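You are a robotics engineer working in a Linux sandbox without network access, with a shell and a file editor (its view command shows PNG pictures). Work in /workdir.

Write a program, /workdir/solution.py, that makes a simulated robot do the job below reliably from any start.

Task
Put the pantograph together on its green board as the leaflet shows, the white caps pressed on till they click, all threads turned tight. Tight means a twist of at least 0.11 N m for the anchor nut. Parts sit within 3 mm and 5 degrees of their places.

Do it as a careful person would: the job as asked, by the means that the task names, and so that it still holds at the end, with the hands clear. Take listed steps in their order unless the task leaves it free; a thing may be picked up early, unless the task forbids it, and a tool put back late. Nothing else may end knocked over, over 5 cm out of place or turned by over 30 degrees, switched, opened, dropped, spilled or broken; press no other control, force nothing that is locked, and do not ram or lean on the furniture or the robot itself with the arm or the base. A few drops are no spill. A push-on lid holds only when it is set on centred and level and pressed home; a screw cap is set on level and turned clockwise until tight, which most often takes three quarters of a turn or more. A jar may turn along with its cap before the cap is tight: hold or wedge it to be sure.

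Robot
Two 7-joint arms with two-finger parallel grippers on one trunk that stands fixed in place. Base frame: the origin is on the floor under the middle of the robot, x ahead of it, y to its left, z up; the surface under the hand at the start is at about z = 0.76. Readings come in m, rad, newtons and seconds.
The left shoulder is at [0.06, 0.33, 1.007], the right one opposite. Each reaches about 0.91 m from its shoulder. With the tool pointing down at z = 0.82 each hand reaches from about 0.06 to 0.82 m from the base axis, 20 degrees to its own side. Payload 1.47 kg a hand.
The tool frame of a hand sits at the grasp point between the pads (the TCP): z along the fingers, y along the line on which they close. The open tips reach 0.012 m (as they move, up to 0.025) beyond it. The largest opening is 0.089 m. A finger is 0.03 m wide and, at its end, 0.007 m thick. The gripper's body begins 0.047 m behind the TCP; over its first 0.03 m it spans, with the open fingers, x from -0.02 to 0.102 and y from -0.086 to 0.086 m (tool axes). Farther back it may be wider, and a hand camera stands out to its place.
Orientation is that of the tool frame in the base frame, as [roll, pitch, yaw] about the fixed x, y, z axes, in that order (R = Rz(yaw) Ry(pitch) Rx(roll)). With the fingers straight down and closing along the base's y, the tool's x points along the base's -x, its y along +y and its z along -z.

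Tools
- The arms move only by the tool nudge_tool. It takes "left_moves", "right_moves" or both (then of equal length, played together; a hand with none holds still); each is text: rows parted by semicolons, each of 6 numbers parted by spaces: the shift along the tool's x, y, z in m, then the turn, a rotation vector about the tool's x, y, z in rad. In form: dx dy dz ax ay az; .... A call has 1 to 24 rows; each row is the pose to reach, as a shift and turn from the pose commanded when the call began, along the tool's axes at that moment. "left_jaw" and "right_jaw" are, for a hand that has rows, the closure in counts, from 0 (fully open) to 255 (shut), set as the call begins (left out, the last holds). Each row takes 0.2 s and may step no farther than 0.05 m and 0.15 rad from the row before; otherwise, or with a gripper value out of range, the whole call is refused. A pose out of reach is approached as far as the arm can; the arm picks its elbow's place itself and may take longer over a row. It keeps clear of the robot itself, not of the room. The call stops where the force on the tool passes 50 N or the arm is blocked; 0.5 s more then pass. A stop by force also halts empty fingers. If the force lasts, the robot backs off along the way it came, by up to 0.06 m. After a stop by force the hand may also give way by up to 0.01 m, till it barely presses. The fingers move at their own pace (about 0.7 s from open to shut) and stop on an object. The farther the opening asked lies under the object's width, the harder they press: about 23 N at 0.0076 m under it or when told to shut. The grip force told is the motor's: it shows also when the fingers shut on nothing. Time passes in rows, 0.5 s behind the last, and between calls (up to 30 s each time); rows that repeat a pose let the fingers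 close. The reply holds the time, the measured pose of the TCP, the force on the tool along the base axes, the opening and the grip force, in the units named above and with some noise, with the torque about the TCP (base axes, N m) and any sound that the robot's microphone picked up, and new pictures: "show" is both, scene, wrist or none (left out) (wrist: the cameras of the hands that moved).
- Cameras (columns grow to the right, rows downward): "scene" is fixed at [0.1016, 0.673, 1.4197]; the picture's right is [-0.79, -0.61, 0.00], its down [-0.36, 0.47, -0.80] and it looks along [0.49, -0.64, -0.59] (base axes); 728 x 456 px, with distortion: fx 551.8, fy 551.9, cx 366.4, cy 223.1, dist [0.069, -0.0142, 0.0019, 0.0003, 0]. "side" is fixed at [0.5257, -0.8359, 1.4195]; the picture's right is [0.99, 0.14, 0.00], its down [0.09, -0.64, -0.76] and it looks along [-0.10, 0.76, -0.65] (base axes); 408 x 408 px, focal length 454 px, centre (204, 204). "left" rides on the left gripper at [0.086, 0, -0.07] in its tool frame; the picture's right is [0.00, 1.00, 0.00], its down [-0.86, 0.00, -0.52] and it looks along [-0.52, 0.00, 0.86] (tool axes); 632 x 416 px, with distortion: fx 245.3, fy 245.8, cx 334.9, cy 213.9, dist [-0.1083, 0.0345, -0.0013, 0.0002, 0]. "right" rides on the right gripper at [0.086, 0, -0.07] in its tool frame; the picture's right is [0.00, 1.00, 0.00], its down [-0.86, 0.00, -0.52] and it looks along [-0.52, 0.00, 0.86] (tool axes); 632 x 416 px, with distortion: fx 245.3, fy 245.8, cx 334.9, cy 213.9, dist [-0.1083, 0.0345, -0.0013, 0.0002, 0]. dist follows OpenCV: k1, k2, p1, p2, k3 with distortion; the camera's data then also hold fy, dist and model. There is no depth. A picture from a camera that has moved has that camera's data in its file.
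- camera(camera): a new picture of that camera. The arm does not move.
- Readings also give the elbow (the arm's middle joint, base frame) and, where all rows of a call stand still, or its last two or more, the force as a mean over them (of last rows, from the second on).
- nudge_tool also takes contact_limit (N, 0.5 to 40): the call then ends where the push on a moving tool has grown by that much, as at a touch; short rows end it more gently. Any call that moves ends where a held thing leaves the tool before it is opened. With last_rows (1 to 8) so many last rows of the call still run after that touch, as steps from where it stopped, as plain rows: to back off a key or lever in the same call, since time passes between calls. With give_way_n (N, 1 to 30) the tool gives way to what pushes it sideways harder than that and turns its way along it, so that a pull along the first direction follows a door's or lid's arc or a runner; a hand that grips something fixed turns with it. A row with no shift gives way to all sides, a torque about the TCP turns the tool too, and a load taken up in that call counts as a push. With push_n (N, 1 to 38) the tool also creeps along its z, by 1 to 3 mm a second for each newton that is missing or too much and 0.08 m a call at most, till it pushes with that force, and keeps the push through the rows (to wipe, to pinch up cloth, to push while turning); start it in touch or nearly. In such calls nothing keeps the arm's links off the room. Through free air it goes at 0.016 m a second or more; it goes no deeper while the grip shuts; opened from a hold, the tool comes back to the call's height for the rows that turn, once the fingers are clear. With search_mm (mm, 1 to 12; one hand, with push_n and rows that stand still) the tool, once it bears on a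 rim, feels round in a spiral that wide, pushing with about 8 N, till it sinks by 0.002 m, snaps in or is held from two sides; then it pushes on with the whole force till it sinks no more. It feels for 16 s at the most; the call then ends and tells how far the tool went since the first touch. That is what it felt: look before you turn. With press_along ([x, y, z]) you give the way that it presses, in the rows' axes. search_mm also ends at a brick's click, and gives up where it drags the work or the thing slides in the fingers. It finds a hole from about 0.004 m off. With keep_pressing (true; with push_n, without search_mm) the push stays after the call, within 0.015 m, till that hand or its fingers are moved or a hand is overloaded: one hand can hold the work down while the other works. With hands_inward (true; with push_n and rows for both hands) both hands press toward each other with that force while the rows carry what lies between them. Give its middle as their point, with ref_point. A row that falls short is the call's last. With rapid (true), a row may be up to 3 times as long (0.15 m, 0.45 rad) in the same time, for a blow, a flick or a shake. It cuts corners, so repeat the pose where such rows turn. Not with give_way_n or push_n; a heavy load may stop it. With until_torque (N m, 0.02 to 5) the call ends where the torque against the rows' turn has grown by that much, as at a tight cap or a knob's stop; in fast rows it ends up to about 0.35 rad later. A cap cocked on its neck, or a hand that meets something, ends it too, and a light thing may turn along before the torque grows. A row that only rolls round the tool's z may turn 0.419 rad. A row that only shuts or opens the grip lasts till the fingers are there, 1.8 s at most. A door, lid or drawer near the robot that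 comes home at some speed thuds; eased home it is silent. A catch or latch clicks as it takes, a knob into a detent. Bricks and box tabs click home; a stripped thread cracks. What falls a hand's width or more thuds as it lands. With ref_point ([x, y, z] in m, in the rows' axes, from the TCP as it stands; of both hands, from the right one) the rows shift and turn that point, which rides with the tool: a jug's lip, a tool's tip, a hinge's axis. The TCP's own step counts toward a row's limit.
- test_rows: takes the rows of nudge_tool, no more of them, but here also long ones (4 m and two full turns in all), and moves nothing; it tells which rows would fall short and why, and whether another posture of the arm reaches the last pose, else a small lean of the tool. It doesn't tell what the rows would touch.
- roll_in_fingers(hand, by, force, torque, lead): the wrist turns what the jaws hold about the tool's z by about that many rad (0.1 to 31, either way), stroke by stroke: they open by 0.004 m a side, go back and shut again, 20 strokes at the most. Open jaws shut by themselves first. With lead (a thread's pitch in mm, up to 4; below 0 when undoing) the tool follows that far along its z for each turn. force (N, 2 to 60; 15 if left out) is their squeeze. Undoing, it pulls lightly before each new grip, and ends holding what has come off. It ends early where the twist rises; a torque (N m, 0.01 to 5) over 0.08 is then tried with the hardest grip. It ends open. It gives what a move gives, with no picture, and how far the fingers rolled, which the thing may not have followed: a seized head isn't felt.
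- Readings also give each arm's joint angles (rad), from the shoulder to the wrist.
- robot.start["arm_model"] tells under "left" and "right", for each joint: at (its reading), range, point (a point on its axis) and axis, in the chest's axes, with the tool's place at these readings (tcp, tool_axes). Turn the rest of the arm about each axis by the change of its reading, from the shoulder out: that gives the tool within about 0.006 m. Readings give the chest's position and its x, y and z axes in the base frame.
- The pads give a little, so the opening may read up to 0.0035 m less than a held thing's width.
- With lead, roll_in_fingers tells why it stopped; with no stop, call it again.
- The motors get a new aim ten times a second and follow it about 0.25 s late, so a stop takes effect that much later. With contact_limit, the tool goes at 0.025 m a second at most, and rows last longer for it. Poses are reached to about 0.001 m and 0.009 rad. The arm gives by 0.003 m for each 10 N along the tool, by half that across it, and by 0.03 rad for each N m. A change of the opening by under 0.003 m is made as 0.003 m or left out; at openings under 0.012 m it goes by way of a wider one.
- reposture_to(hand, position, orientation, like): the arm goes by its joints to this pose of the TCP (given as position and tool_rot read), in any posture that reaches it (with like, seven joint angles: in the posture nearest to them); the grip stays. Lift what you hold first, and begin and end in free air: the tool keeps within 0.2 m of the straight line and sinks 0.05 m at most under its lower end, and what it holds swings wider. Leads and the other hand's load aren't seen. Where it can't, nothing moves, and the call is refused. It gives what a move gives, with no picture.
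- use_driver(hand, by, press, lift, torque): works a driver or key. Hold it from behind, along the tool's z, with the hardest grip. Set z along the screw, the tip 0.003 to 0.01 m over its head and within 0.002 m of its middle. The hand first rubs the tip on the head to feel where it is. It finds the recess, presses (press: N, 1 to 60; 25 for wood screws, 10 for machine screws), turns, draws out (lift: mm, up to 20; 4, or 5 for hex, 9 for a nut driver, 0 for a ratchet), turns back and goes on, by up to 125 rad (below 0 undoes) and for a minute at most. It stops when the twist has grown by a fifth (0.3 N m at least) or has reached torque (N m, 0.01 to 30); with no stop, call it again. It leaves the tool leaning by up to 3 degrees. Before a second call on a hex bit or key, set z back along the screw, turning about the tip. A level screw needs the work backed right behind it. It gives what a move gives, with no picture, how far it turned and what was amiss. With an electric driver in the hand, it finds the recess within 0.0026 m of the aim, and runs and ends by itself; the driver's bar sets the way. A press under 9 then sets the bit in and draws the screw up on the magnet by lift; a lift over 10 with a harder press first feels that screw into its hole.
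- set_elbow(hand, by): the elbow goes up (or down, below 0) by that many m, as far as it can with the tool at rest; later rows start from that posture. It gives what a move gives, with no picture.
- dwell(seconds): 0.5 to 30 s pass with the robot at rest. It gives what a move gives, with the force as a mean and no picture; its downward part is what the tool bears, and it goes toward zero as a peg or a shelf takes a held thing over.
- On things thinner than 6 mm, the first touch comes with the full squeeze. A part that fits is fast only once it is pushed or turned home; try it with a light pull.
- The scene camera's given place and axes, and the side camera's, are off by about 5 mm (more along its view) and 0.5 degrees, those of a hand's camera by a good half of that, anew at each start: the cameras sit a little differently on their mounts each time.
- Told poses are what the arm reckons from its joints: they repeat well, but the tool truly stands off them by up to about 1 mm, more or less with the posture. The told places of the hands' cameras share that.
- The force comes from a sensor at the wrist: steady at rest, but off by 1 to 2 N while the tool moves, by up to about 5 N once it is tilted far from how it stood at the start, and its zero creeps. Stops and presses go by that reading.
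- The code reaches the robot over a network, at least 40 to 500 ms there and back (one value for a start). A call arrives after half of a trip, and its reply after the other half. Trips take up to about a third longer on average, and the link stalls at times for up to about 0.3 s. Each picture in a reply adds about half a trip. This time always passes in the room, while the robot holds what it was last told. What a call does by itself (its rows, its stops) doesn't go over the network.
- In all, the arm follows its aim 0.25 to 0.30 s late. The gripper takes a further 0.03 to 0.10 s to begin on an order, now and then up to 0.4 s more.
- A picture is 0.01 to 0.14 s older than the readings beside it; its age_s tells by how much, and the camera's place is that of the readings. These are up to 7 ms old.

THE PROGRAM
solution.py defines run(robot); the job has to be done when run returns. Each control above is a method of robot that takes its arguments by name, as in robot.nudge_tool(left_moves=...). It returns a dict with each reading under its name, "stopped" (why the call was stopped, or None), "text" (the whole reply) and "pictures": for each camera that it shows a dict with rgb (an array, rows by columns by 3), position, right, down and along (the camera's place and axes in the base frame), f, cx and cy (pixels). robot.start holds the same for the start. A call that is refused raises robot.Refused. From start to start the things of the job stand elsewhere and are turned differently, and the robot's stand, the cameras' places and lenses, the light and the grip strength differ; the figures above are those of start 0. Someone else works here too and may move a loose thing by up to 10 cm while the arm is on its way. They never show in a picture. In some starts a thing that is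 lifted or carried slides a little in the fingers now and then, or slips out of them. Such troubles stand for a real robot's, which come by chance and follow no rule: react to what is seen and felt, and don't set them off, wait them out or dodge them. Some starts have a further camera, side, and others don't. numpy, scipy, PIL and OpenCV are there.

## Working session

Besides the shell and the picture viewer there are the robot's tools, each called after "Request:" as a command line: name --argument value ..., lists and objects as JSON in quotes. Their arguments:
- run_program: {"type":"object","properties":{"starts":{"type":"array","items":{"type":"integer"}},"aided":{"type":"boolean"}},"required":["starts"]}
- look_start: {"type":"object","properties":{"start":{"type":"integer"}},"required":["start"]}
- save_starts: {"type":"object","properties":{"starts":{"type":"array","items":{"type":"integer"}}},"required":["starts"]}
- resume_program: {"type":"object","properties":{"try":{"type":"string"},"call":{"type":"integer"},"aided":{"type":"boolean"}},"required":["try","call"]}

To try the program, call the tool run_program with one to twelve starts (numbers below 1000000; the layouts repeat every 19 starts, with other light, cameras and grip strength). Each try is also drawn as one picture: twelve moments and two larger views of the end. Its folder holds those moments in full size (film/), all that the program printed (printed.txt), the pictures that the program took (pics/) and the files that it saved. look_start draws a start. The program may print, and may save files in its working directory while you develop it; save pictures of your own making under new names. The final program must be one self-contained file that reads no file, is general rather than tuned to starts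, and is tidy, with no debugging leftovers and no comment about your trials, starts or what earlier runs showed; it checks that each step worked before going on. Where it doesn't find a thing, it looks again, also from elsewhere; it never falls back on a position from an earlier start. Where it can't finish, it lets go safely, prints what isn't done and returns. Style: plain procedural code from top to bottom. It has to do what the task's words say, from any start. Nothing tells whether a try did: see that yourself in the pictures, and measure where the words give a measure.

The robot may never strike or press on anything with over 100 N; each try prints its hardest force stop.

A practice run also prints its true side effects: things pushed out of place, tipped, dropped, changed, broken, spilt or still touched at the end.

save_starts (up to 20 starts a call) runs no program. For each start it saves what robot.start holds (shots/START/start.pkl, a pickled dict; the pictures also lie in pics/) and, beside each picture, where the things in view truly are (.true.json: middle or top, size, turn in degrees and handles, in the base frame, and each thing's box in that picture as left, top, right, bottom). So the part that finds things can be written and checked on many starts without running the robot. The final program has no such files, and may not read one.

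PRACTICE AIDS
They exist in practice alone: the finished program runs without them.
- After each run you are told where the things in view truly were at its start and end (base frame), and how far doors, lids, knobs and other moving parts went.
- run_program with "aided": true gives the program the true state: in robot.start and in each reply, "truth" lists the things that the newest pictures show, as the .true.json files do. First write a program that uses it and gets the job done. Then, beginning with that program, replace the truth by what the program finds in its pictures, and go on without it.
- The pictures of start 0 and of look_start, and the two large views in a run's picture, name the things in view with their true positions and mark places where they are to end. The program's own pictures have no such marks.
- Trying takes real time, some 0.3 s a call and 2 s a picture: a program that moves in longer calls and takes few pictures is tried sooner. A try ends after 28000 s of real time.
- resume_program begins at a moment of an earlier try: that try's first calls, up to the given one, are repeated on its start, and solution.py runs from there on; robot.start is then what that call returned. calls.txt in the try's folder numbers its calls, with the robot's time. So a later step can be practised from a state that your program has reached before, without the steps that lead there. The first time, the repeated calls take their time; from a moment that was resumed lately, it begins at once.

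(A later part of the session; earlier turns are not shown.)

View /workdir/v/b129b.png

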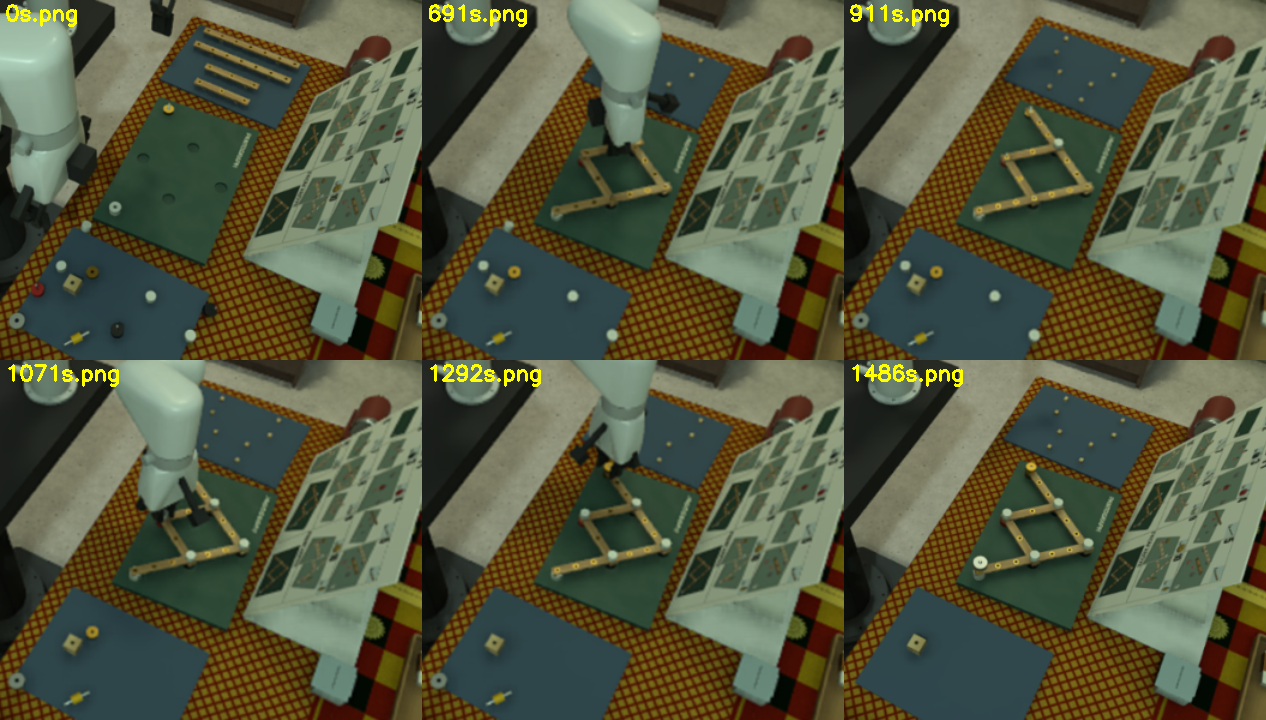

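Request:
run_program --starts '[131,132,133,134,135,136,137,138,139]'

```text
start 131: the program ran to its end; ended at 1408 s after 354 calls; force stops 0; side effects: none; picture: runs/057_start131/film.png
truly, at the start (base frame, m): setting board middle [0.516, -0.024, 0.778], turned -88.0 degrees; pivot foot middle [0.672, -0.238, 0.776], turned -109.0 degrees; pivot foot middle [0.412, -0.349, 0.782], turned 175.0 degrees; pivot foot middle [0.65, -0.287, 0.782], turned 130.0 degrees; tracer foot middle [0.463, -0.262, 0.782], turned 45.0 degrees; long arm middle [0.518, 0.345, 0.776], turned -5.0 degrees; long arm middle [0.514, 0.295, 0.776], turned -5.0 degrees; short arm middle [0.51, 0.246, 0.776], turned -5.0 degrees; short arm middle [0.506, 0.196, 0.776], turned -5.0 degrees; lead holder middle [0.457, -0.198, 0.767], turned -66.0 degrees; ring weight middle [0.516, -0.297, 0.771], turned -173.0 degrees; pivot cap middle [0.411, -0.239, 0.772], turned -173.0 degrees; pivot cap middle [0.377, -0.284, 0.766], turned -176.0 degrees; pivot cap middle [0.587, -0.346, 0.772], turned 18.0 degrees; pivot cap middle [0.614, -0.235, 0.772], turned -28.0 degrees; anchor nut middle [0.527, -0.237, 0.772], turned -5.0 degrees
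truly, at the end (base frame, m): setting board middle [0.516, -0.025, 0.778], turned -88.0 degrees; pivot foot middle [0.522, -0.09, 0.783], turned -92.0 degrees; pivot foot middle [0.517, 0.04, 0.783], turned -145.0 degrees; pivot foot middle [0.6, -0.022, 0.783], turned -81.0 degrees; tracer foot middle [0.44, -0.028, 0.783], turned 77.0 degrees; long arm middle [0.523, -0.09, 0.788], turned 41.0 degrees; long arm middle [0.517, 0.04, 0.783], turned -37.0 degrees; short arm middle [0.481, -0.059, 0.783], turned -37.0 degrees; short arm middle [0.478, 0.006, 0.788], turned 41.0 degrees; lead holder middle [0.445, -0.158, 0.798], turned -55.0 degrees; ring weight middle [0.446, -0.158, 0.813], turned -151.0 degrees; pivot cap middle [0.522, -0.09, 0.798], turned -153.0 degrees; pivot cap middle [0.517, 0.04, 0.798], turned -134.0 degrees; pivot cap middle [0.44, -0.028, 0.798], turned 69.0 degrees; pivot cap middle [0.6, -0.022, 0.798], turned 9.0 degrees; anchor nut middle [0.434, 0.102, 0.792], turned 24.0 degrees
The pantograph is put together.

start 132: the program ran to its end; ended at 1354 s after 341 calls; force stops 0; side effects: none; picture: runs/057_start132/film.png
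truly, at the start (base frame, m): setting board middle [0.648, -0.033, 0.778], turned 85.0 degrees; pivot foot middle [0.714, -0.401, 0.782], turned -154.0 degrees; pivot foot middle [0.528, -0.416, 0.782], turned 129.0 degrees; pivot foot middle [0.611, -0.361, 0.782], turned 56.0 degrees; tracer foot middle [0.667, -0.369, 0.782], turned 107.0 degrees; long arm middle [0.632, 0.356, 0.776], turned -1.0 degrees; long arm middle [0.631, 0.306, 0.776], turned -1.0 degrees; short arm middle [0.631, 0.256, 0.776], turned -1.0 degrees; short arm middle [0.63, 0.206, 0.776], turned -1.0 degrees; lead holder middle [0.718, -0.325, 0.773], turned 176.0 degrees; ring weight middle [0.497, -0.317, 0.771], turned -80.0 degrees; pivot cap middle [0.603, -0.267, 0.772], turned -179.0 degrees; pivot cap middle [0.628, -0.321, 0.772], turned 22.0 degrees; pivot cap middle [0.506, -0.24, 0.772], turned 139.0 degrees; pivot cap middle [0.737, -0.231, 0.772], turned 125.0 degrees; anchor nut middle [0.477, -0.392, 0.766], turned -176.0 degrees
truly, at the end (base frame, m): setting board middle [0.648, -0.034, 0.778], turned 85.0 degrees; pivot foot middle [0.565, -0.027, 0.783], turned -121.0 degrees; pivot foot middle [0.639, -0.098, 0.783], turned 147.0 degrees; pivot foot middle [0.65, 0.031, 0.783], turned 65.0 degrees; tracer foot middle [0.724, -0.04, 0.783], turned -95.0 degrees; long arm middle [0.65, 0.031, 0.788], turned 34.0 degrees; long arm middle [0.638, -0.098, 0.783], turned -44.0 degrees; short arm middle [0.681, -0.069, 0.788], turned -146.0 degrees; short arm middle [0.687, -0.005, 0.783], turned -44.0 degrees; lead holder middle [0.735, 0.089, 0.798], turned 19.0 degrees; ring weight middle [0.735, 0.088, 0.813], turned -128.0 degrees; pivot cap middle [0.565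, -0.027, 0.798], turned -171.0 degrees; pivot cap middle [0.724, -0.04, 0.798], turned 72.0 degrees; pivot cap middle [0.65, 0.031, 0.798], turned 157.0 degrees; pivot cap middle [0.639, -0.098, 0.798], turned 69.0 degrees; anchor nut middle [0.713, -0.17, 0.792], turned -140.0 degrees
The pantograph is put together.

start 133: the program ran to its end; ended at 1385 s after 371 calls; force stops 0; side effects: none; picture: runs/057_start133/film.png
truly, at the start (base frame, m): setting board middle [0.588, -0.025, 0.778], turned -91.0 degrees; pivot foot middle [0.654, -0.432, 0.778], turned 52.0 degrees; pivot foot middle [0.555, -0.394, 0.782], turned -88.0 degrees; pivot foot middle [0.563, -0.325, 0.782], turned 91.0 degrees; tracer foot middle [0.695, -0.282, 0.782], turned 74.0 degrees; long arm middle [0.579, 0.363, 0.776], turned -2.0 degrees; long arm middle [0.577, 0.313, 0.776], turned -2.0 degrees; short arm middle [0.576, 0.263, 0.776], turned -2.0 degrees; short arm middle [0.575, 0.213, 0.776], turned -2.0 degrees; lead holder middle [0.624, -0.274, 0.773], turned 8.0 degrees; ring weight middle [0.596, -0.377, 0.771], turned 175.0 degrees; pivot cap middle [0.592, -0.213, 0.77], turned 93.0 degrees; pivot cap middle [0.448, -0.304, 0.772], turned 22.0 degrees; pivot cap middle [0.535, -0.261, 0.772], turned 90.0 degrees; pivot cap middle [0.484, -0.347, 0.772], turned 88.0 degrees; anchor nut middle [0.54, -0.209, 0.77], turned -1.0 degrees
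truly, at the end (base frame, m): setting board middle [0.588, -0.025, 0.778], turned -92.0 degrees; pivot foot middle [0.593, 0.04, 0.783], turned 177.0 degrees; pivot foot middle [0.589, -0.089, 0.783], turned -59.0 degrees; pivot foot middle [0.671, -0.027, 0.783], turned -109.0 degrees; tracer foot middle [0.511, -0.023, 0.783], turned 102.0 degrees; long arm middle [0.59, -0.089, 0.788], turned 37.0 degrees; long arm middle [0.592, 0.041, 0.783], turned -40.0 degrees; short arm middle [0.552, 0.009, 0.788], turned 38.0 degrees; short arm middle [0.55, -0.056, 0.783], turned -40.0 degrees; lead holder middle [0.508, -0.152, 0.798], turned 108.0 degrees; ring weight middle [0.508, -0.152, 0.813], turned -171.0 degrees; pivot cap middle [0.671, -0.027, 0.798], turned 23.0 degrees; pivot cap middle [0.589, -0.089, 0.798], turned 51.0 degrees; pivot cap middle [0.593, 0.04, 0.798], turned 104.0 degrees; pivot cap middle [0.511, -0.023, 0.798], turned 53.0 degrees; anchor nut middle [0.514, 0.107, 0.792], turned -18.0 degrees
The pantograph is put together.

start 134: the program ran to its end; ended at 1443 s after 344 calls; force stops 0; side effects: none; picture: runs/057_start134/film.png
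truly, at the start (base frame, m): setting board middle [0.581, -0.076, 0.778], turned -90.0 degrees; pivot foot middle [0.636, -0.338, 0.782], turned 151.0 degrees; pivot foot middle [0.459, -0.443, 0.782], turned -30.0 degrees; pivot foot middle [0.542, -0.439, 0.782], turned 18.0 degrees; tracer foot middle [0.68, -0.412, 0.782], turned 171.0 degrees; long arm middle [0.569, 0.308, 0.776], turned 3.0 degrees; long arm middle [0.572, 0.258, 0.776], turned 3.0 degrees; short arm middle [0.574, 0.208, 0.776], turned 3.0 degrees; short arm middle [0.576, 0.158, 0.776], turned 3.0 degrees; lead holder middle [0.433, -0.317, 0.771], turned -82.0 degrees; ring weight middle [0.584, -0.293, 0.771], turned -168.0 degrees; pivot cap middle [0.511, -0.328, 0.772], turned 162.0 degrees; pivot cap middle [0.581, -0.482, 0.766], turned -101.0 degrees; pivot cap middle [0.705, -0.31, 0.772], turned -30.0 degrees; pivot cap middle [0.458, -0.264, 0.77], turned -145.0 degrees; anchor nut middle [0.58, -0.401, 0.772], turned 179.0 degrees
truly, at the end (base frame, m): setting board middle [0.581, -0.078, 0.778], turned -89.0 degrees; pivot foot middle [0.664, -0.076, 0.783], turned 111.0 degrees; pivot foot middle [0.583, -0.013, 0.783], turned 18.0 degrees; pivot foot middle [0.584, -0.142, 0.783], turned 50.0 degrees; tracer foot middle [0.503, -0.079, 0.783], turned -150.0 degrees; long arm middle [0.584, -0.142, 0.788], turned -140.0 degrees; long arm middle [0.583, -0.012, 0.783], turned -38.0 degrees; short arm middle [0.543, -0.046, 0.788], turned 40.0 degrees; short arm middle [0.544, -0.111, 0.783], turned -38.0 degrees; lead holder middle [0.505, -0.208, 0.798], turned 72.0 degrees; ring weight middle [0.504, -0.208, 0.813], turned -162.0 degrees; pivot cap middle [0.583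, -0.013, 0.798], turned 135.0 degrees; pivot cap middle [0.584, -0.142, 0.798], turned 2.0 degrees; pivot cap middle [0.664, -0.076, 0.798], turned 34.0 degrees; pivot cap middle [0.503, -0.079, 0.798], turned -154.0 degrees; anchor nut middle [0.502, 0.052, 0.792], turned -131.0 degrees
The pantograph is put together.

start 135: the program ran to its end; ended at 1336 s after 326 calls; force stops 0; side effects: none; picture: runs/057_start135/film.png
truly, at the start (base frame, m): setting board middle [0.495, -0.027, 0.778], turned -88.0 degrees; pivot foot middle [0.461, -0.225, 0.782], turned 120.0 degrees; pivot foot middle [0.508, -0.228, 0.782], turned 116.0 degrees; pivot foot middle [0.525, -0.287, 0.782], turned 57.0 degrees; tracer foot middle [0.608, -0.251, 0.782], turned 149.0 degrees; long arm middle [0.531, 0.351, 0.776], turned -2.0 degrees; long arm middle [0.529, 0.301, 0.776], turned -2.0 degrees; short arm middle [0.527, 0.251, 0.776], turned -2.0 degrees; short arm middle [0.525, 0.201, 0.776], turned -2.0 degrees; lead holder middle [0.64, -0.412, 0.773], turned -109.0 degrees; ring weight middle [0.562, -0.355, 0.771], turned -84.0 degrees; pivot cap middle [0.42, -0.433, 0.766], turned 158.0 degrees; pivot cap middle [0.405, -0.29, 0.772], turned 93.0 degrees; pivot cap middle [0.568, -0.416, 0.772], turned 12.0 degrees; pivot cap middle [0.412, -0.235, 0.772], turned -155.0 degrees; anchor nut middle [0.444, -0.389, 0.772], turned -128.0 degrees
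truly, at the end (base frame, m): setting board middle [0.494, -0.028, 0.778], turned -88.0 degrees; pivot foot middle [0.499, -0.092, 0.783], turned 131.0 degrees; pivot foot middle [0.577, -0.025, 0.783], turned 138.0 degrees; pivot foot middle [0.495, 0.037, 0.783], turned 105.0 degrees; tracer foot middle [0.417, -0.031, 0.783], turned 179.0 degrees; long arm middle [0.499, -0.092, 0.788], turned 41.0 degrees; long arm middle [0.494, 0.037, 0.783], turned -37.0 degrees; short arm middle [0.456, 0.003, 0.788], turned 41.0 degrees; short arm middle [0.458, -0.061, 0.783], turned -37.0 degrees; lead holder middle [0.422, -0.16, 0.798], turned 150.0 degrees; ring weight middle [0.422, -0.159, 0.813], turned -54.0 degrees; pivot cap middle [0.417, -0.031, 0.798], turned -66.0 degrees; pivot cap middle [0.577, -0.025, 0.798], turned 118.0 degrees; pivot cap middle [0.499, -0.092, 0.798], turned 55.0 degrees; pivot cap middle [0.495, 0.037, 0.798], turned -122.0 degrees; anchor nut middle [0.412, 0.099, 0.792], turned -67.0 degrees
The pantograph is put together.

start 136: the program ran to its end; ended at 1477 s after 361 calls; force stops 0; side effects: none; picture: runs/057_start136/film.png
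truly, at the start (base frame, m): setting board middle [0.58, -0.08, 0.778], turned -90.0 degrees; pivot foot middle [0.597, -0.483, 0.776], turned 166.0 degrees; pivot foot middle [0.519, -0.484, 0.776], turned -126.0 degrees; pivot foot middle [0.429, -0.352, 0.779], turned -94.0 degrees; tracer foot middle [0.567, -0.328, 0.782], turned 115.0 degrees; long arm middle [0.57, 0.301, 0.776], turned 4.0 degrees; long arm middle [0.574, 0.251, 0.776], turned 4.0 degrees; short arm middle [0.578, 0.202, 0.776], turned 4.0 degrees; short arm middle [0.582, 0.152, 0.776], turned 4.0 degrees; lead holder middle [0.584, -0.376, 0.773], turned 63.0 degrees; ring weight middle [0.678, -0.437, 0.771], turned 112.0 degrees; pivot cap middle [0.652, -0.312, 0.772], turned 112.0 degrees; pivot cap middle [0.441, -0.438, 0.772], turned -138.0 degrees; pivot cap middle [0.459, -0.29, 0.772], turned 120.0 degrees; pivot cap middle [0.533, -0.403, 0.772], turned -13.0 degrees; anchor nut middle [0.529, -0.263, 0.769], turned -119.0 degrees
truly, at the end (base frame, m): setting board middle [0.579, -0.079, 0.778], turned -90.0 degrees; pivot foot middle [0.582, -0.014, 0.783], turned -151.0 degrees; pivot foot middle [0.582, -0.144, 0.783], turned -87.0 degrees; pivot foot middle [0.662, -0.078, 0.783], turned 48.0 degrees; tracer foot middle [0.502, -0.079, 0.783], turned 143.0 degrees; long arm middle [0.582, -0.143, 0.788], turned -141.0 degrees; long arm middle [0.582, -0.014, 0.783], turned -39.0 degrees; short arm middle [0.541, -0.046, 0.788], turned 39.0 degrees; short arm middle [0.541, -0.111, 0.783], turned -39.0 degrees; lead holder middle [0.502, -0.208, 0.798], turned -79.0 degrees; ring weight middle [0.501, -0.208, 0.813], turned 143.0 degrees; pivot cap middle [0.662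, -0.078, 0.798], turned 168.0 degrees; pivot cap middle [0.582, -0.144, 0.798], turned -102.0 degrees; pivot cap middle [0.582, -0.014, 0.798], turned 150.0 degrees; pivot cap middle [0.502, -0.079, 0.798], turned 29.0 degrees; anchor nut middle [0.502, 0.051, 0.792], turned -98.0 degrees
The pantograph is put together.

start 137: the program ran to its end; ended at 1519 s after 418 calls; force stops 0; side effects: none; picture: runs/057_start137/film.png
truly, at the start (base frame, m): setting board middle [0.654, 0.027, 0.778], turned -89.0 degrees; pivot foot middle [0.768, -0.268, 0.782], turned -100.0 degrees; pivot foot middle [0.528, -0.266, 0.778], turned 120.0 degrees; pivot foot middle [0.611, -0.173, 0.782], turned -141.0 degrees; tracer foot middle [0.753, -0.314, 0.782], turned 104.0 degrees; long arm middle [0.651, 0.394, 0.776], turned 0.0 degrees; long arm middle [0.651, 0.344, 0.776], turned 0.0 degrees; short arm middle [0.651, 0.294, 0.776], turned 0.0 degrees; short arm middle [0.651, 0.244, 0.776], turned 0.0 degrees; lead holder middle [0.566, -0.329, 0.773], turned 34.0 degrees; ring weight middle [0.801, -0.208, 0.771], turned 61.0 degrees; pivot cap middle [0.631, -0.363, 0.772], turned 1.0 degrees; pivot cap middle [0.558, -0.182, 0.772], turned 162.0 degrees; pivot cap middle [0.645, -0.217, 0.772], turned -96.0 degrees; pivot cap middle [0.709, -0.189, 0.772], turned -137.0 degrees; anchor nut middle [0.694, -0.251, 0.772], turned -100.0 degrees
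truly, at the end (base frame, m): setting board middle [0.654, 0.027, 0.778], turned -89.0 degrees; pivot foot middle [0.656, 0.092, 0.783], turned -96.0 degrees; pivot foot middle [0.737, 0.029, 0.783], turned -163.0 degrees; pivot foot middle [0.659, -0.038, 0.783], turned -123.0 degrees; tracer foot middle [0.577, 0.024, 0.783], turned 137.0 degrees; long arm middle [0.659, -0.037, 0.788], turned 41.0 degrees; long arm middle [0.656, 0.092, 0.783], turned -38.0 degrees; short arm middle [0.617, 0.058, 0.788], turned 40.0 degrees; short arm middle [0.618, -0.007, 0.783], turned -38.0 degrees; lead holder middle [0.581, -0.105, 0.798], turned 74.0 degrees; ring weight middle [0.581, -0.104, 0.813], turned 85.0 degrees; pivot cap middle [0.577, 0.024, 0.798], turned 32.0 degrees; pivot cap middle [0.659, -0.038, 0.798], turned 171.0 degrees; pivot cap middle [0.656, 0.092, 0.798], turned -81.0 degrees; pivot cap middle [0.737, 0.029, 0.798], turned -122.0 degrees; anchor nut middle [0.574, 0.155, 0.792], turned -66.0 degrees
holder: a holder is not where it was seen
The right arm keeps its posture: it found no way there; nothing moved
The pantograph is put together.

start 138: the program ran to its end; ended at 1861 s after 457 calls; force stops 0; side effects: none; picture: runs/057_start138/film.png
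truly, at the start (base frame, m): setting board middle [0.676, -0.02, 0.778], turned -91.0 degrees; pivot foot middle [0.683, -0.245, 0.782], turned 121.0 degrees; pivot foot middle [0.694, -0.394, 0.782], turned -47.0 degrees; pivot foot middle [0.835, -0.292, 0.771], turned -90.0 degrees; tracer foot middle [0.552, -0.416, 0.782], turned 57.0 degrees; long arm middle [0.665, 0.35, 0.776], turned 5.0 degrees; long arm middle [0.669, 0.3, 0.776], turned 5.0 degrees; short arm middle [0.673, 0.25, 0.776], turned 5.0 degrees; short arm middle [0.677, 0.201, 0.776], turned 5.0 degrees; lead holder middle [0.77, -0.343, 0.773], turned -105.0 degrees; ring weight middle [0.673, -0.335, 0.771], turned -14.0 degrees; pivot cap middle [0.82, -0.21, 0.766], turned -119.0 degrees; pivot cap middle [0.619, -0.352, 0.772], turned 97.0 degrees; pivot cap middle [0.787, -0.39, 0.772], turned -147.0 degrees; pivot cap middle [0.558, -0.359, 0.772], turned -102.0 degrees; anchor nut middle [0.581, -0.287, 0.772], turned -175.0 degrees
truly, at the end (base frame, m): setting board middle [0.676, -0.02, 0.778], turned -91.0 degrees; pivot foot middle [0.759, -0.021, 0.783], turned 115.0 degrees; pivot foot middle [0.679, 0.045, 0.783], turned 22.0 degrees; pivot foot middle [0.678, -0.086, 0.783], turned -91.0 degrees; tracer foot middle [0.599, -0.02, 0.783], turned 98.0 degrees; long arm middle [0.679, 0.045, 0.783], turned -40.0 degrees; long arm middle [0.678, -0.086, 0.788], turned 38.0 degrees; short arm middle [0.638, -0.053, 0.783], turned -40.0 degrees; short arm middle [0.639, 0.012, 0.788], turned 39.0 degrees; lead holder middle [0.597, -0.15, 0.798], turned -93.0 degrees; ring weight middle [0.597, -0.15, 0.813], turned 2.0 degrees; pivot cap middle [0.679, 0.045, 0.798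], turned -107.0 degrees; pivot cap middle [0.678, -0.086, 0.798], turned 175.0 degrees; pivot cap middle [0.599, -0.02, 0.798], turned -128.0 degrees; pivot cap middle [0.759, -0.021, 0.798], turned -22.0 degrees; anchor nut middle [0.6, 0.11, 0.792], turned -81.0 degrees
foot left: a part slipped out of the right hand
cap right: a part slipped out of the right hand
The pantograph is put together.

start 139: the program ran to its end; ended at 1233 s after 314 calls; force stops 0; side effects: none; picture: runs/057_start139/film.png
truly, at the start (base frame, m): setting board middle [0.534, 0.022, 0.778], turned -94.0 degrees; pivot foot middle [0.566, -0.225, 0.782], turned -91.0 degrees; pivot foot middle [0.445, -0.207, 0.782], turned 34.0 degrees; pivot foot middle [0.622, -0.366, 0.782], turned -74.0 degrees; tracer foot middle [0.466, -0.323, 0.782], turned -130.0 degrees; long arm middle [0.511, 0.405, 0.776], turned 0.0 degrees; long arm middle [0.51, 0.355, 0.776], turned 0.0 degrees; short arm middle [0.51, 0.305, 0.776], turned 0.0 degrees; short arm middle [0.51, 0.255, 0.776], turned 0.0 degrees; lead holder middle [0.584, -0.342, 0.773], turned -24.0 degrees; ring weight middle [0.396, -0.315, 0.771], turned 80.0 degrees; pivot cap middle [0.526, -0.252, 0.772], turned 113.0 degrees; pivot cap middle [0.392, -0.237, 0.772], turned 55.0 degrees; pivot cap middle [0.671, -0.253, 0.766], turned 169.0 degrees; pivot cap middle [0.565, -0.175, 0.772], turned 28.0 degrees; anchor nut middle [0.494, -0.207, 0.772], turned -172.0 degrees
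truly, at the end (base frame, m): setting board middle [0.533, 0.022, 0.778], turned -94.0 degrees; pivot foot middle [0.541, 0.087, 0.783], turned -52.0 degrees; pivot foot middle [0.532, -0.044, 0.783], turned 42.0 degrees; pivot foot middle [0.616, 0.017, 0.783], turned 95.0 degrees; tracer foot middle [0.457, 0.026, 0.783], turned -80.0 degrees; long arm middle [0.532, -0.043, 0.788], turned 35.0 degrees; long arm middle [0.54, 0.087, 0.783], turned -43.0 degrees; short arm middle [0.498, 0.056, 0.788], turned 36.0 degrees; short arm middle [0.494, -0.009, 0.783], turned -43.0 degrees; lead holder middle [0.449, -0.103, 0.798], turned -137.0 degrees; ring weight middle [0.449, -0.103, 0.813], turned 98.0 degrees; pivot cap middle [0.532, -0.044, 0.798], turned 134.0 degrees; pivot cap middle [0.616, 0.017, 0.798], turned 85.0 degrees; pivot cap middle [0.457, 0.026, 0.798], turned -157.0 degrees; pivot cap middle [0.541, 0.087, 0.798], turned 15.0 degrees; anchor nut middle [0.465, 0.156, 0.792], turned -129.0 degrees
The pantograph is put together.
```

```bash
cd /workdir && sed -n 1080,1560p solution.py
```

```text
        points[:, :2] *= np.minimum(1, radius / (length(points[:, :2]) + 1e-9))[:, None]
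        pieces.append(points)
    return np.concatenate(pieces)


def skin(kind, pose):
    return pose[0] + surface(kind) @ pose[1].T


def stamp(heights, kind, pose):
    points = skin(kind, pose)
    np.maximum.at(heights, cells(points), points[:, 2])


def over_board(points, margin):
    return (np.abs(on_board(points)[..., :2]) < BOARD_HALF + margin).all(-1)


def bare(view):
    return sum(colour_map(view, name) for name in ("mat", "yellow", "lattice"))


def map_ground(views):
    """Where the table, a mat or the board is in plain sight, and where things hide the table."""
    grid = plane_grid(STATE["home"], MAP_HALF - 1e-6, TABLE_Z + 3 * MM, CELL)
    ground = over_board(grid, 4 * MM)
    for view in views:
        value, in_sight = seen_at(view, bare(view), grid)
        ground |= in_sight & (value > 0.6)
    labels = ndimage.label(ground)[0]
    ground &= (np.bincount(labels.ravel()) > 0.02 / CELL ** 2)[labels]
    # What isn't ground is floor if it lies before the table or beside it, and a thing if it lies further on.
    return ground, ndimage.minimum_filter1d(np.maximum.accumulate(ground, 0), 31, axis=1) & ~ground


def map_table(views, ground, things):
    """The heights of the table, its mats and the things on it that aren't part of the job."""
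    grid = plane_grid(STATE["home"], MAP_HALF - 1e-6, TABLE_Z + 3 * MM, CELL)
    table, surfaces = ground | things, [bare(view) + colour_map(view, "board") for view in views]
    heights = np.zeros(ground.shape, np.float32)
    around = table & (grow(wider_than(things, 3 * MM), 0.04) > 0)
    for height in np.array([0, 10, 22, 36, 50]) * MM:
        points = grid[around] + UP * height
        for view, image in zip(views, surfaces):
            value, in_sight = seen_at(view, image, points)
            rays = points - view["place"]
            behind = cells(points - rays * (height / rays[:, 2:]))
            points = points[~(in_sight & ((ground[behind] & (value > 0.6)) | ~table[behind]))]
        heights[cells(points)] = height + 0.015
    parts = np.zeros_like(heights)
    for part in STATE["loose"]:
        stamp(parts, part["kind"], part["pose"])
    foreign = (grow(parts, 5 * MM) == 0) & ~over_board(grid, 6 * MM)
    heights *= wider_than((heights > 0) & foreign, 2 * MM)
    # A wide thing may be as tall as a leaning card that hides that much of the table.
    depth = ndimage.distance_transform_edt(things) * CELL
    heights = np.maximum(heights, np.minimum(0.02 + 2.75 * depth, 0.3) * wider_than(things & foreign, WIDE))
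    mats = np.zeros(ground.shape, np.uint8)
    blue = colour_votes(views, "mat", grid + UP * 3 * MM) > 0.4
    for outline in cv2.findContours(blue.astype(np.uint8), cv2.RETR_EXTERNAL, cv2.CHAIN_APPROX_SIMPLE)[0]:
        if cv2.contourArea(outline) > 0.004 / CELL ** 2:
            cv2.fillConvexPoly(mats, cv2.convexHull(outline), 1)
    return TABLE_Z + np.maximum(heights, MAT_THICK * mats).astype(np.float32)


def relief(without=None):
    """The heights of everything, and the same widened by each of the margins."""
    heights = STATE["table"].copy()
    heights[cells(board_point(plane_grid([0, 0], BOARD_HALF, 0, MM)))] = LEVELS[2]
    for name in POSTS:
        stamp(heights, name, (board_point(SPOTS[name]), np.eye(3)))
    for step in STATE["done"]:
        stamp(heights, STEPS[step][0], seat(step))
    for point in STATE["cleats"]:
        stamp(heights, "cleat", (point, np.eye(3)))
    for part in STATE["loose"]:
        if part is not without:
            stamp(heights, part["kind"], part["pose"])
    return np.array([heights] + [grow(heights, margin) for margin in MARGINS])


@lru_cache
def hand_points(*widths):
    """Points on the fingers at these openings, and on the rest of the hand and the wrist."""
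    boxes = [finger_boxes(width) for width in widths]
    fingers = [lattice(box, 5 * MM) for each in boxes for box in each[:3] + each[4:7]]
    body = [lattice(box, 0.02) for box in HAND_BOXES + boxes[-1][3::4]]
    return np.concatenate(fingers), np.concatenate(body)


def lift_needed(heights, places, axes, points):
    """By how much each of these tool poses has to rise for its points to be over the heights of one map or several."""
    points = places[:, None] + points @ axes.transpose(0, 2, 1)
    return (heights[(..., *cells(points))] - points[..., 2]).max(-1)


def hand_and_load(hand, width):
    """Points on the fingers and on what they hold, and points on the rest of the hand."""
    fingers, body = hand_points(round(max(opening(hand), width or 0), 2))
    if held := STATE["held"]:
        fingers = np.r_[fingers, skin(held["kind"], held["grip"])[::7]]
    return fingers, body


def cross_over(hand, place, axes, width=None, **options):
    """Rise, cross over all that is in the way, and come down on a pose. What is tall stands at the
    far side of the table, so the way may bend towards the robot."""
    wide, (fingers, body) = relief()[-1], hand_and_load(hand, width)
    poses = [STATE["aim"][hand][:2]] + path_to(hand, place, axes, 0.025 if STATE["held"] else 0.035)
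    places, frames = (np.array(column) for column in zip(*poses))
    bend = np.minimum(np.sin(np.linspace(0, np.pi, len(poses))) * 1.5, 1)[:, None] * [-1, 0, 0]
    ways = []
    for back in (0, 0.06, 0.12):
        way = places + back * bend
        lifts = np.maximum(lift_needed(np.maximum(wide, OVER_PARTS), way, frames, fingers),
                           lift_needed(wide, way, frames, body))
        level = (way[:, 2] + lifts).max() + 8 * MM
        ways.append((np.maximum(level - places[:, 2], 0).mean() + 0.4 * back, np.maximum(way, UP * level - [9, 9, 0])))
    way = min(ways, key=lambda entry: entry[0])[1]
    corners = [poses[0], (way[0], frames[0]), *zip(way, frames), (way[-1], axes), poses[-1]]
    rows = [(a + (b - a) * share, frame) for (a, _), (b, frame) in zip(corners, corners[1:])
            for count in [int(length(b - a) / 0.036) + 1] for share in np.arange(1, count + 1) / count]
    return follow(hand, rows, width, **options)


def unwind(hand):
    """The shoulder and the upper arm wind up against each other as the arm moves about. They are
    turned back where the upper arm stands upright, so that the hand hardly stirs."""
    place, axes, _ = STATE["aim"][hand]
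    heading = np.clip(outward(hand, place), -0.5, 0.5)
    place = shoulder(hand) + 0.45 * flat(heading) - UP * 0.05
    axes = tool_axes(heading + np.clip(wrap(bearing(cross(axes[:, 1], -UP)) - heading), -1.2, 1.2))
    lift = lift_needed(grow(relief()[-1], 0.03), place[None], axes[None], np.concatenate(hand_and_load(hand, 0)))[0]
    place = place + UP * max(lift + 0.06, 0)
    cross_over(hand, place, axes)
    joints = elbow_up(hand, place, axes)[0]
    try:
        STATE["reply"] = STATE["robot"].reposture_to(hand=hand, position=place.tolist(), like=joints.tolist(),
                                                     orientation=Rotation.from_matrix(axes).as_euler("xyz").tolist())
    except STATE["robot"].Refused as refusal:
        print(f"The {hand} arm keeps its posture: {refusal}")
    forget_aim(hand)


def travel(hand, place, axes, width=None, **options):
    """Go to a pose from anywhere, with the other hand out of the way and the arm in a good posture."""
    make_room(hand)
    joints, far = np.abs(reading(hand, "joint angles")), length((place - STATE["aim"][hand][0])[:2]) > 0.12
    wound = joints[0] > 2.4 or (far and joints[2] > (1.05 if STATE["held"] else 0.7) and place[0] > PARKED[0])
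    for _ in range(2):
        try:
            if wound:
                unwind(hand)
            return cross_over(hand, place, axes, width, **options)
        except Shortfall:
            wound = True
    STATE["shunned"].append((hand, place, axes))
    raise Setback(f"the {hand} hand could not get to a pose")


def look_from(hand, place, axes, width=None):
    travel(hand, place, axes, width, rest=3, show="wrist")
    return last_view(hand)


def parking(hand):
    return PARKED * [1, 1 if hand == "left" else -1, 1]


def park(hand):
    place = parking(hand)
    if length(tool_pose(hand)[0] - place) > 0.03:
        travel(hand, place, tool_axes(outward(hand, place)))


def make_room(hand):
    """One hand works at a time; the other waits at its own side."""
    if STATE["working"] != hand:
        park(STATE["working"])
        STATE["working"] = hand


# ---------------------------------------------------------------- looking round

def begin(robot):
    """Set up all that the program keeps track of."""
    start = robot.start
    STATE.clear()
    STATE.update(robot=robot, reply=start, working="left", held=None, done=[], loose=[], shunned=[], phantoms=[],
                 cleats=[], clicked=False, surveys=-1, aim={}, tare={}, arm={}, mount={}, tint={})
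    # A refused call and a fit that finds nothing to work on are setbacks like any other.
    STATE["setbacks"] = (Setback, robot.Refused, ValueError)
    for hand in HANDS:
        STATE["arm"][hand] = read_arm(start, hand)
        STATE["mount"][hand] = np.zeros(6)
        forget_aim(hand)
        tare(hand)


def find_board():
    """A rough pose of the board from the first pictures, or else from the hands held over the table."""
    views = [make_view(picture, name if name in HANDS else None)
             for name, picture in STATE["reply"]["pictures"].items()]
    try:
        spot_board(views)
    except Setback:
        for hand, side in zip(HANDS, (1, -1)):
            move(hand, np.array([0.45, 0.2 * side, 1.05]), tool_axes(0, 0.5))
            views.append(look(hand))
        spot_board(views)
    STATE["home"] = STATE["board"][0]
    STATE["table"] = np.full((2 * MAP_HALF / CELL).round().astype(int), TABLE_Z, np.float32)


def calibrate(hand):
    """Measure how the camera sits on the hand, from views of the board all round."""
    for _ in range(3):
        origin = STATE["board"][0]
        heading = outward(hand, origin)
        near = origin - flat(heading) * max(0.04, length((origin - shoulder(hand))[:2]) - 0.6)
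        views = []
        STATE["mount"][hand] = np.zeros(6)
        for roll, lean, ahead, aside, height in ((-2.2, 0.0, 0, 0.1, 0.15), (-1.5, 0.25, 0, -0.08, 0.11),
                                                 (-0.7, 0.1, -0.03, 0.1, 0.13), (0.0, 0.45, -0.02, -0.1, 0.09),
                                                 (0.0, 0.15, -0.02, 0, 0.2), (0.7, 0.3, -0.03, 0.08, 0.11),
                                                 (1.5, 0.0, 0, -0.1, 0.1), (2.2, 0.2, 0, 0.08, 0.14)):
            place = near + [0, aside, height] + ahead * flat(heading)
            if view := attempt(look_from, hand, place, tool_axes(heading, lean) @ turn(UP * roll), FULL_OPENING):
                views.append(view)
        spot_board(views)
        orient_board(views)
        share = fit_board(views, (12, 9, 6, 4, 3, 2, 2), mount=True)
        if share > 0.72:
            return measure_tint(views)
    raise Setback(f"the {hand} camera does not agree with the board")


def sweep(hand, shift):
    """Views from above of this hand's half of the table."""
    side, views = (1 if hand == "left" else -1), []
    for ahead, aside, height, roll in ((-0.08, 0.07, 0.22, 0.0), (0.07, 0.07, 0.22, 0.0), (0.1, 0.23, 0.2, -0.3),
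                                       (0.01, 0.2, 0.27, 0.2), (-0.1, 0.23, 0.21, 0.0), (-0.1, 0.38, 0.21, 0.5),
                                       (0.0, 0.34, 0.26, -0.2), (0.1, 0.37, 0.2, 0.3)):
        eye = STATE["home"] + [ahead, aside * side, height - BOARD_THICK] + shift
        inward = flat(outward(hand, eye)) * np.sign(0.53 - length(eye - shoulder(hand)))
        for away, lean in product(np.arange(0, 0.15, 0.02), (0.45, 0.25, 0.65, 0.05)):
            axes = tool_axes(outward(hand, eye) + roll, lean)
            place = eye + away * inward - axes @ CAMERA_AT
            if strain(hand, place, axes) < 1:
                views.append(look_from(hand, place, axes, FULL_OPENING))
                break
    return views


def is_taken(point):
    """Whether a post of the board or a part that is already fitted stands here."""
    names = [*POSTS] + [name for step in STATE["done"] for name in STEPS[step][1]]
    return any(length((on_board(point) - SPOTS[name])[:2]) < 13 * MM for name in names)


def doubts(part):
    """How often a close look has found no such part there."""
    return sum(kind == part["kind"] and length(middle - part["pose"][0]) < 8 * MM for kind, middle in STATE["phantoms"])


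def merit(part):
    return part["score"] - 0.3 * doubts(part)


def still_wanted(kind):
    return sum(STEPS[step][0] == kind for step in STEPS if step not in STATE["done"])


def best_of(parts):
    """As many distinct parts of each kind as the job still wants, the surest first."""
    chosen = []
    for part in sorted(parts, key=merit, reverse=True):
        if (part["score"] > 0.62 and sum(other["kind"] == part["kind"] for other in chosen) < still_wanted(part["kind"])
                and all(length(other["pose"][0] - part["pose"][0]) > 12 * MM for other in chosen)):
            chosen.append(part)
    return chosen


def spot_small_parts(views, colour, arms, clutter):
    """Most parts stand upright. Only while some are missing are the other patches tried in every pose."""
    blobs = [(middle, views[hand]) for hand, side in zip(HANDS, (1, -1))
             for middle in spot_blobs(views[hand], colour, STATE["home"] + [0, 0.25 * side, 0], [0.24, 0.28])
             if not is_taken(middle) and not clutter[cells(middle)]]
    parts = [identify(colour, *blob, 1) for blob in blobs]
    wanted = sum(still_wanted(kind) for kind in SHAPES if body_colour(kind) == colour)
    on_arm = [any(covers(arm["kind"], arm["pose"], middle, 4 * MM) for arm in arms) for middle, _ in blobs]
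    for index in sorted(range(len(blobs)), key=lambda index: on_arm[index] - merit(parts[index])):
        if sum(merit(part) > 0.9 for part in best_of(parts)) == wanted:
            break
        if merit(parts[index]) < 0.9:
            parts.append(identify(colour, *blobs[index], 8))
    return parts


def survey():
    """Find the board, the loose parts and all that stands in the way; each time from other places."""
    STATE["surveys"], STATE["views"] = STATE["surveys"] + 1, []
    shift = (0.025 * flat(2.4 * STATE["surveys"]) - [0.02, 0, 0]) * (STATE["surveys"] > 0)
    order = sorted(HANDS, key=lambda hand: hand != STATE["working"])
    views = {hand: sweep(hand, shift) for hand in order}
    every = views["left"] + views["right"]
    spot_board(every)
    orient_board(every)
    share = fit_board(views[order[1]], (10, 7, 5, 3, 2))
    if share < 0.45:
        raise Setback("the board is not where the views put it")
    arms = spot_arms(every, STATE["home"], [0.26, 0.52])
    ground, things = map_ground(every)
    small = [spot_small_parts(views, colour, arms, wider_than(things, WIDE)) for colour in ("grey", "red", "brass")]
    STATE["loose"] = best_of(sum(small, arms))
    STATE["table"], STATE["views"] = map_table(every, ground, things), every
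    for view in every:
        view.pop("edges", None)


def close_look(hand, target, roll, nearest):
    """A view of a target from as near as the hand can safely get, or None. The roll tells from which side."""
    wide = relief()[-1]
    points = np.concatenate(hand_points(0.04))
    for distance, lean, dip in product(nearest + np.arange(0, 0.13, 0.02), (0, 0.2, 0.4, 0.6, -0.2), (0.3, 0)):
        axes = tool_axes(outward(hand, target), lean) @ turn(UP * roll)
        dipped = axes @ turn([0, -dip, 0])
        place = target - distance * axes @ CAMERA_AXES[2] - dipped @ CAMERA_AT
        if (lift_needed(np.maximum(wide, OVER_PARTS), place[None], dipped[None], points)[0] < -9 * MM
                and strain(hand, place, dipped) < 1 and not is_shunned(hand, place[None], dipped[None])[0]):
            return look_from(hand, place, dipped, 0.04)
    return None


def close_views(target, rolls, nearest, hand=None):
    """Close views of a target from several sides, by this hand or the nearer one."""
    hand = hand or min(HANDS, key=lambda hand: length(target - shoulder(hand)) - 0.05 * (hand == STATE["working"]))
    if reading(hand, "joint angles")[6] * STATE["arm"][hand]["axes"][0][2] < 0:
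        rolls = rolls[::-1]
    views = [view for roll in rolls if (view := close_look(hand, target, roll, nearest))]
    if len(views) < 2:
        raise Setback("there is no way to look closely at a part")
    return views


def at_rest(kind, pose, views):
    """A small part that is nearly upright or level is taken to be exactly so, on the surface that it is near.
    An arm that is nearly flat is taken to be flat, as the fingers will square it."""
    if kind in ARM_HALF:
        frame = grip_frames(kind, pose)[0]
        flat_pose = fit_pose(kind, (pose[0], frame), views, [2 * MM] * 3 + [1e-5, 0.02, 0.02], frame)[0]
        return flat_pose if roll_of(pose) < 0.2 else pose
    quarters = round(tilt_of(pose) / (np.pi / 2))
    if abs(tilt_of(pose) - quarters * np.pi / 2) > 0.12 or (quarters == 1 and kind not in ("holder", "cap", "ring")):
        return pose
    frame = turn(UP * bearing(pose[1][:, 2])) @ turn([0, quarters * np.pi / 2, 0])
    origin, frame = fit_pose(kind, (pose[0], frame), views, [2 * MM] * 3 + [1e-5, 1e-5, 0.05])[0]
    gap = min(LEVELS - origin[2] + depth_below(kind, frame[:, 2]), key=abs)
    return origin + UP * gap * (abs(gap) < 2 * MM), frame


def inspect(part):
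    """Take a part's pose afresh from close by, and with it what stands round it."""
    kind, middle = part["kind"], part["pose"][0]
    if kind in ARM_HALF:
        views = close_views(middle, (-1.3, 0, 1.3), 0.17)
        pose, score = settle_arm(kind, part["pose"], views)
        sure = score > 0.5
    else:
        views = close_views(middle, np.linspace(-1.6, 1.6, 5 if kind == "holder" else 3), 0.09)
        found = identify(body_colour(kind), middle, views, 8)
        # A part that every survey finds there again, and no other in its stead, needs less proof.
        score = found["score"]
        sure = found["kind"] == kind and score > 0.68 - 0.04 * min(doubts(part), 2)
        pose = right_way_round(kind, found["pose"], views) if sure else None
    if not sure:
        STATE["phantoms"].append((kind, middle))
        raise Setback(f"a {kind} is not where it was seen")
    part["pose"] = at_rest(kind, pose, views)
    if kind in SHAPES:
        views = STATE["views"] + views
        closer = map_table(views, *map_ground(views))
        STATE["table"] = np.where(STATE["table"] > LEVELS[2], np.minimum(closer, STATE["table"]), STATE["table"])
# ---------------------------------------------------------------- choosing a grip

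SLACK = 9 * MM
HOVER = 0.04
SPINS = np.array([turn(UP * angle) for angle in np.arange(24) * np.pi / 12])
HALF_TURN = SPINS[[0, 12]]
ASIDE = np.array([0, -5, 5, -9.5, 9.5]) * MM
ALONG = np.array([0, -30, 30, -55, 55, -80, 80, -105, 105]) * MM
# How far above its seat the fingers may have to leave a part, which then drops in.
DROP = {"holder": 8 * MM, "ring": 3 * MM}


def lies_askew(part):
    """Whether an arm is not flat, or a small part not upright. The holder can't stand at all."""
    kind, pose = part["kind"], part["pose"]
    return roll_of(pose) > 0.09 if kind in ARM_HALF else kind == "holder" or tilt_of(pose) > 0.01


def grip_frames(kind, pose):
    """The frames of a part along whose y the fingers can close."""
    if kind in ARM_HALF:
        x = pose[1][:, 0]
        return turn(UP * bearing(x)) @ turn([0, -np.arcsin(x[2]), 0]) @ HALF_TURN
    return turn(UP * bearing(pose[1][:, 2])) @ turn([0, tilt_of(pose), 0]) @ SPINS


@lru_cache
def holds(kind, width, free_below):
    """The ways to hold a part, as its pose in the tool frame, the firmest first.
    The fingers reach below an arm only within that distance of its middle."""
    is_arm = kind in ARM_HALF
    half = ARM_HALF[kind][2 - (width < 0.01)] if is_arm else SHAPES[kind][0][1]
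    reach = ARM_HALF[kind][0] if is_arm else 0
    ways = []
    for lean, aside, depth, along in product(np.radians(np.arange(-180, 180, 5)), ASIDE,
                                             np.array([5.5, 4.5, 3, 2, 1, 0, -1]) * MM, ALONG):
        if abs(along) > reach or (is_arm and (aside or abs(lean) > 0.7)):
            continue
        if abs(along) >= free_below and depth + 0.015 * abs(np.sin(lean)) > half:
            continue
        axes, middle = tool_axes(0, lean).T, np.array([aside, 0, tip_reach(width) - depth])
        line = middle + np.linspace(-half, half, 20)[:, None] * axes[:, 2]
        covered = np.mean((np.abs(line[:, 0]) < 0.0145) & (line[:, 2] < tip_reach(width) - 0.5 * MM))
        if covered >= 0.4:
            cost = 1.2 * (1 - covered) + 10 * abs(aside) + 5 * abs(along) + 25 * (5.5 * MM - depth)
            # An arm that is held by its very end is good only for being laid down elsewhere.
            ways.append((cost + 4 * (abs(along) > 0.75 * reach), (middle - along * axes[:, 0], axes)))
    return sorted(ways, key=lambda way: way[0])


def grips(part, manner):
    """The width at which a part is gripped, and the holds. The nut must be held "straight" to be turned.
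    A lying part can also be taken by its "faces", above any pin that sticks out of them."""
    kind = part["kind"]
    if manner == "faces":
        (_, half, radius), pin = SHAPES[kind][0], SHAPES[kind][1:, 2].max(initial=-4 * MM)
        overs = np.arange(pin + MM, radius - 3 * MM, 2 * MM)
        return 2 * half, [(50 * (over - pin) + 10 * abs(aside),
                           (np.array([aside, 0, tip_reach(2 * half) + over]), turn([side * np.pi / 2, 0, 0])))
                          for over, aside, side in product(overs, ASIDE, (1, -1))]
    if kind not in ARM_HALF:
        width, free_below = 2 * SHAPES[kind][0][2], np.inf
    elif lies_askew(part):
        width, free_below = round(2 * ARM_HALF[kind][1:] @ flat(roll_of(part["pose"]))[:2], 3), np.inf
    else:
        # There is room between its cleats. Anywhere else, an arm may lie on another one.
        on_cleats = abs(part["pose"][0][2] - LEVELS[1] + CLEAT[0][0]) < 1.8 * MM
        width, free_below = 2 * ARM_HALF[kind][1], 0.3 * ARM_HALF[kind][0] * on_cleats
    return width, [(cost, hold) for cost, hold in holds(kind, width, free_below)
                   if manner != "straight" or (hold[0][0] == 0 and hold[1][2, 2] < -0.9999)]


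def is_shunned(hand, places, axes):
    """Which of these tool poses are like one where this hand has been hindered before."""
    shunned = np.zeros(len(places), bool)
    for who, place, frame in STATE["shunned"]:
        shunned |= (who == hand) & (length((places - place)[:, :2]) < 0.02) & ((axes * frame).sum((1, 2)) > 2.85)
    return shunned


def best_stance(hand, choices, hold, width, maps, bound):
    """Of several poses of a part, the one where the hand holds it most at ease and with the most room.
    Returns its cost, the part's pose and the tool's, or None if there is none under the bound."""
    origins, frames, costs, drop = choices
    axes = frames @ hold[1].T
    places = origins - axes @ hold[0]
    lean = np.arccos(np.clip(-axes[:, 2, 2], -1, 1))
    stretch = length(places + UP * HOVER - 0.25 * axes[:, :, 2] - shoulder(hand))
    roll = wrap(bearing(cross(axes[:, :, 1], -UP)) - outward(hand, places))
    costs = (costs + 1.2 * lean ** 2 + 0.5 * np.abs(axes[:, 2, 1]) + 0.03 * roll ** 2
             + 8 * np.maximum(stretch - 0.69, 0) + is_shunned(hand, places, axes))
    apart = length((places - parking(OTHER[hand]))[:, :2])
    keep = np.flatnonzero((lean < 1.06) & (stretch < 0.735) & (apart > 0.24) & (costs < bound))
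    fingers, body = hand_points(width, width + SLACK)
    # The fingers do without their margin only where nothing else will do.
    needed = lift_needed(maps[:4], places[keep], axes[keep], fingers) + 0.7 * MM
    lift = np.maximum(np.where(needed[1] > drop, needed[0], needed[1]), 0)
    costs = costs[keep] + 50 * lift + [0, 1.5, 0.3, 0.1] @ (needed > lift)
```

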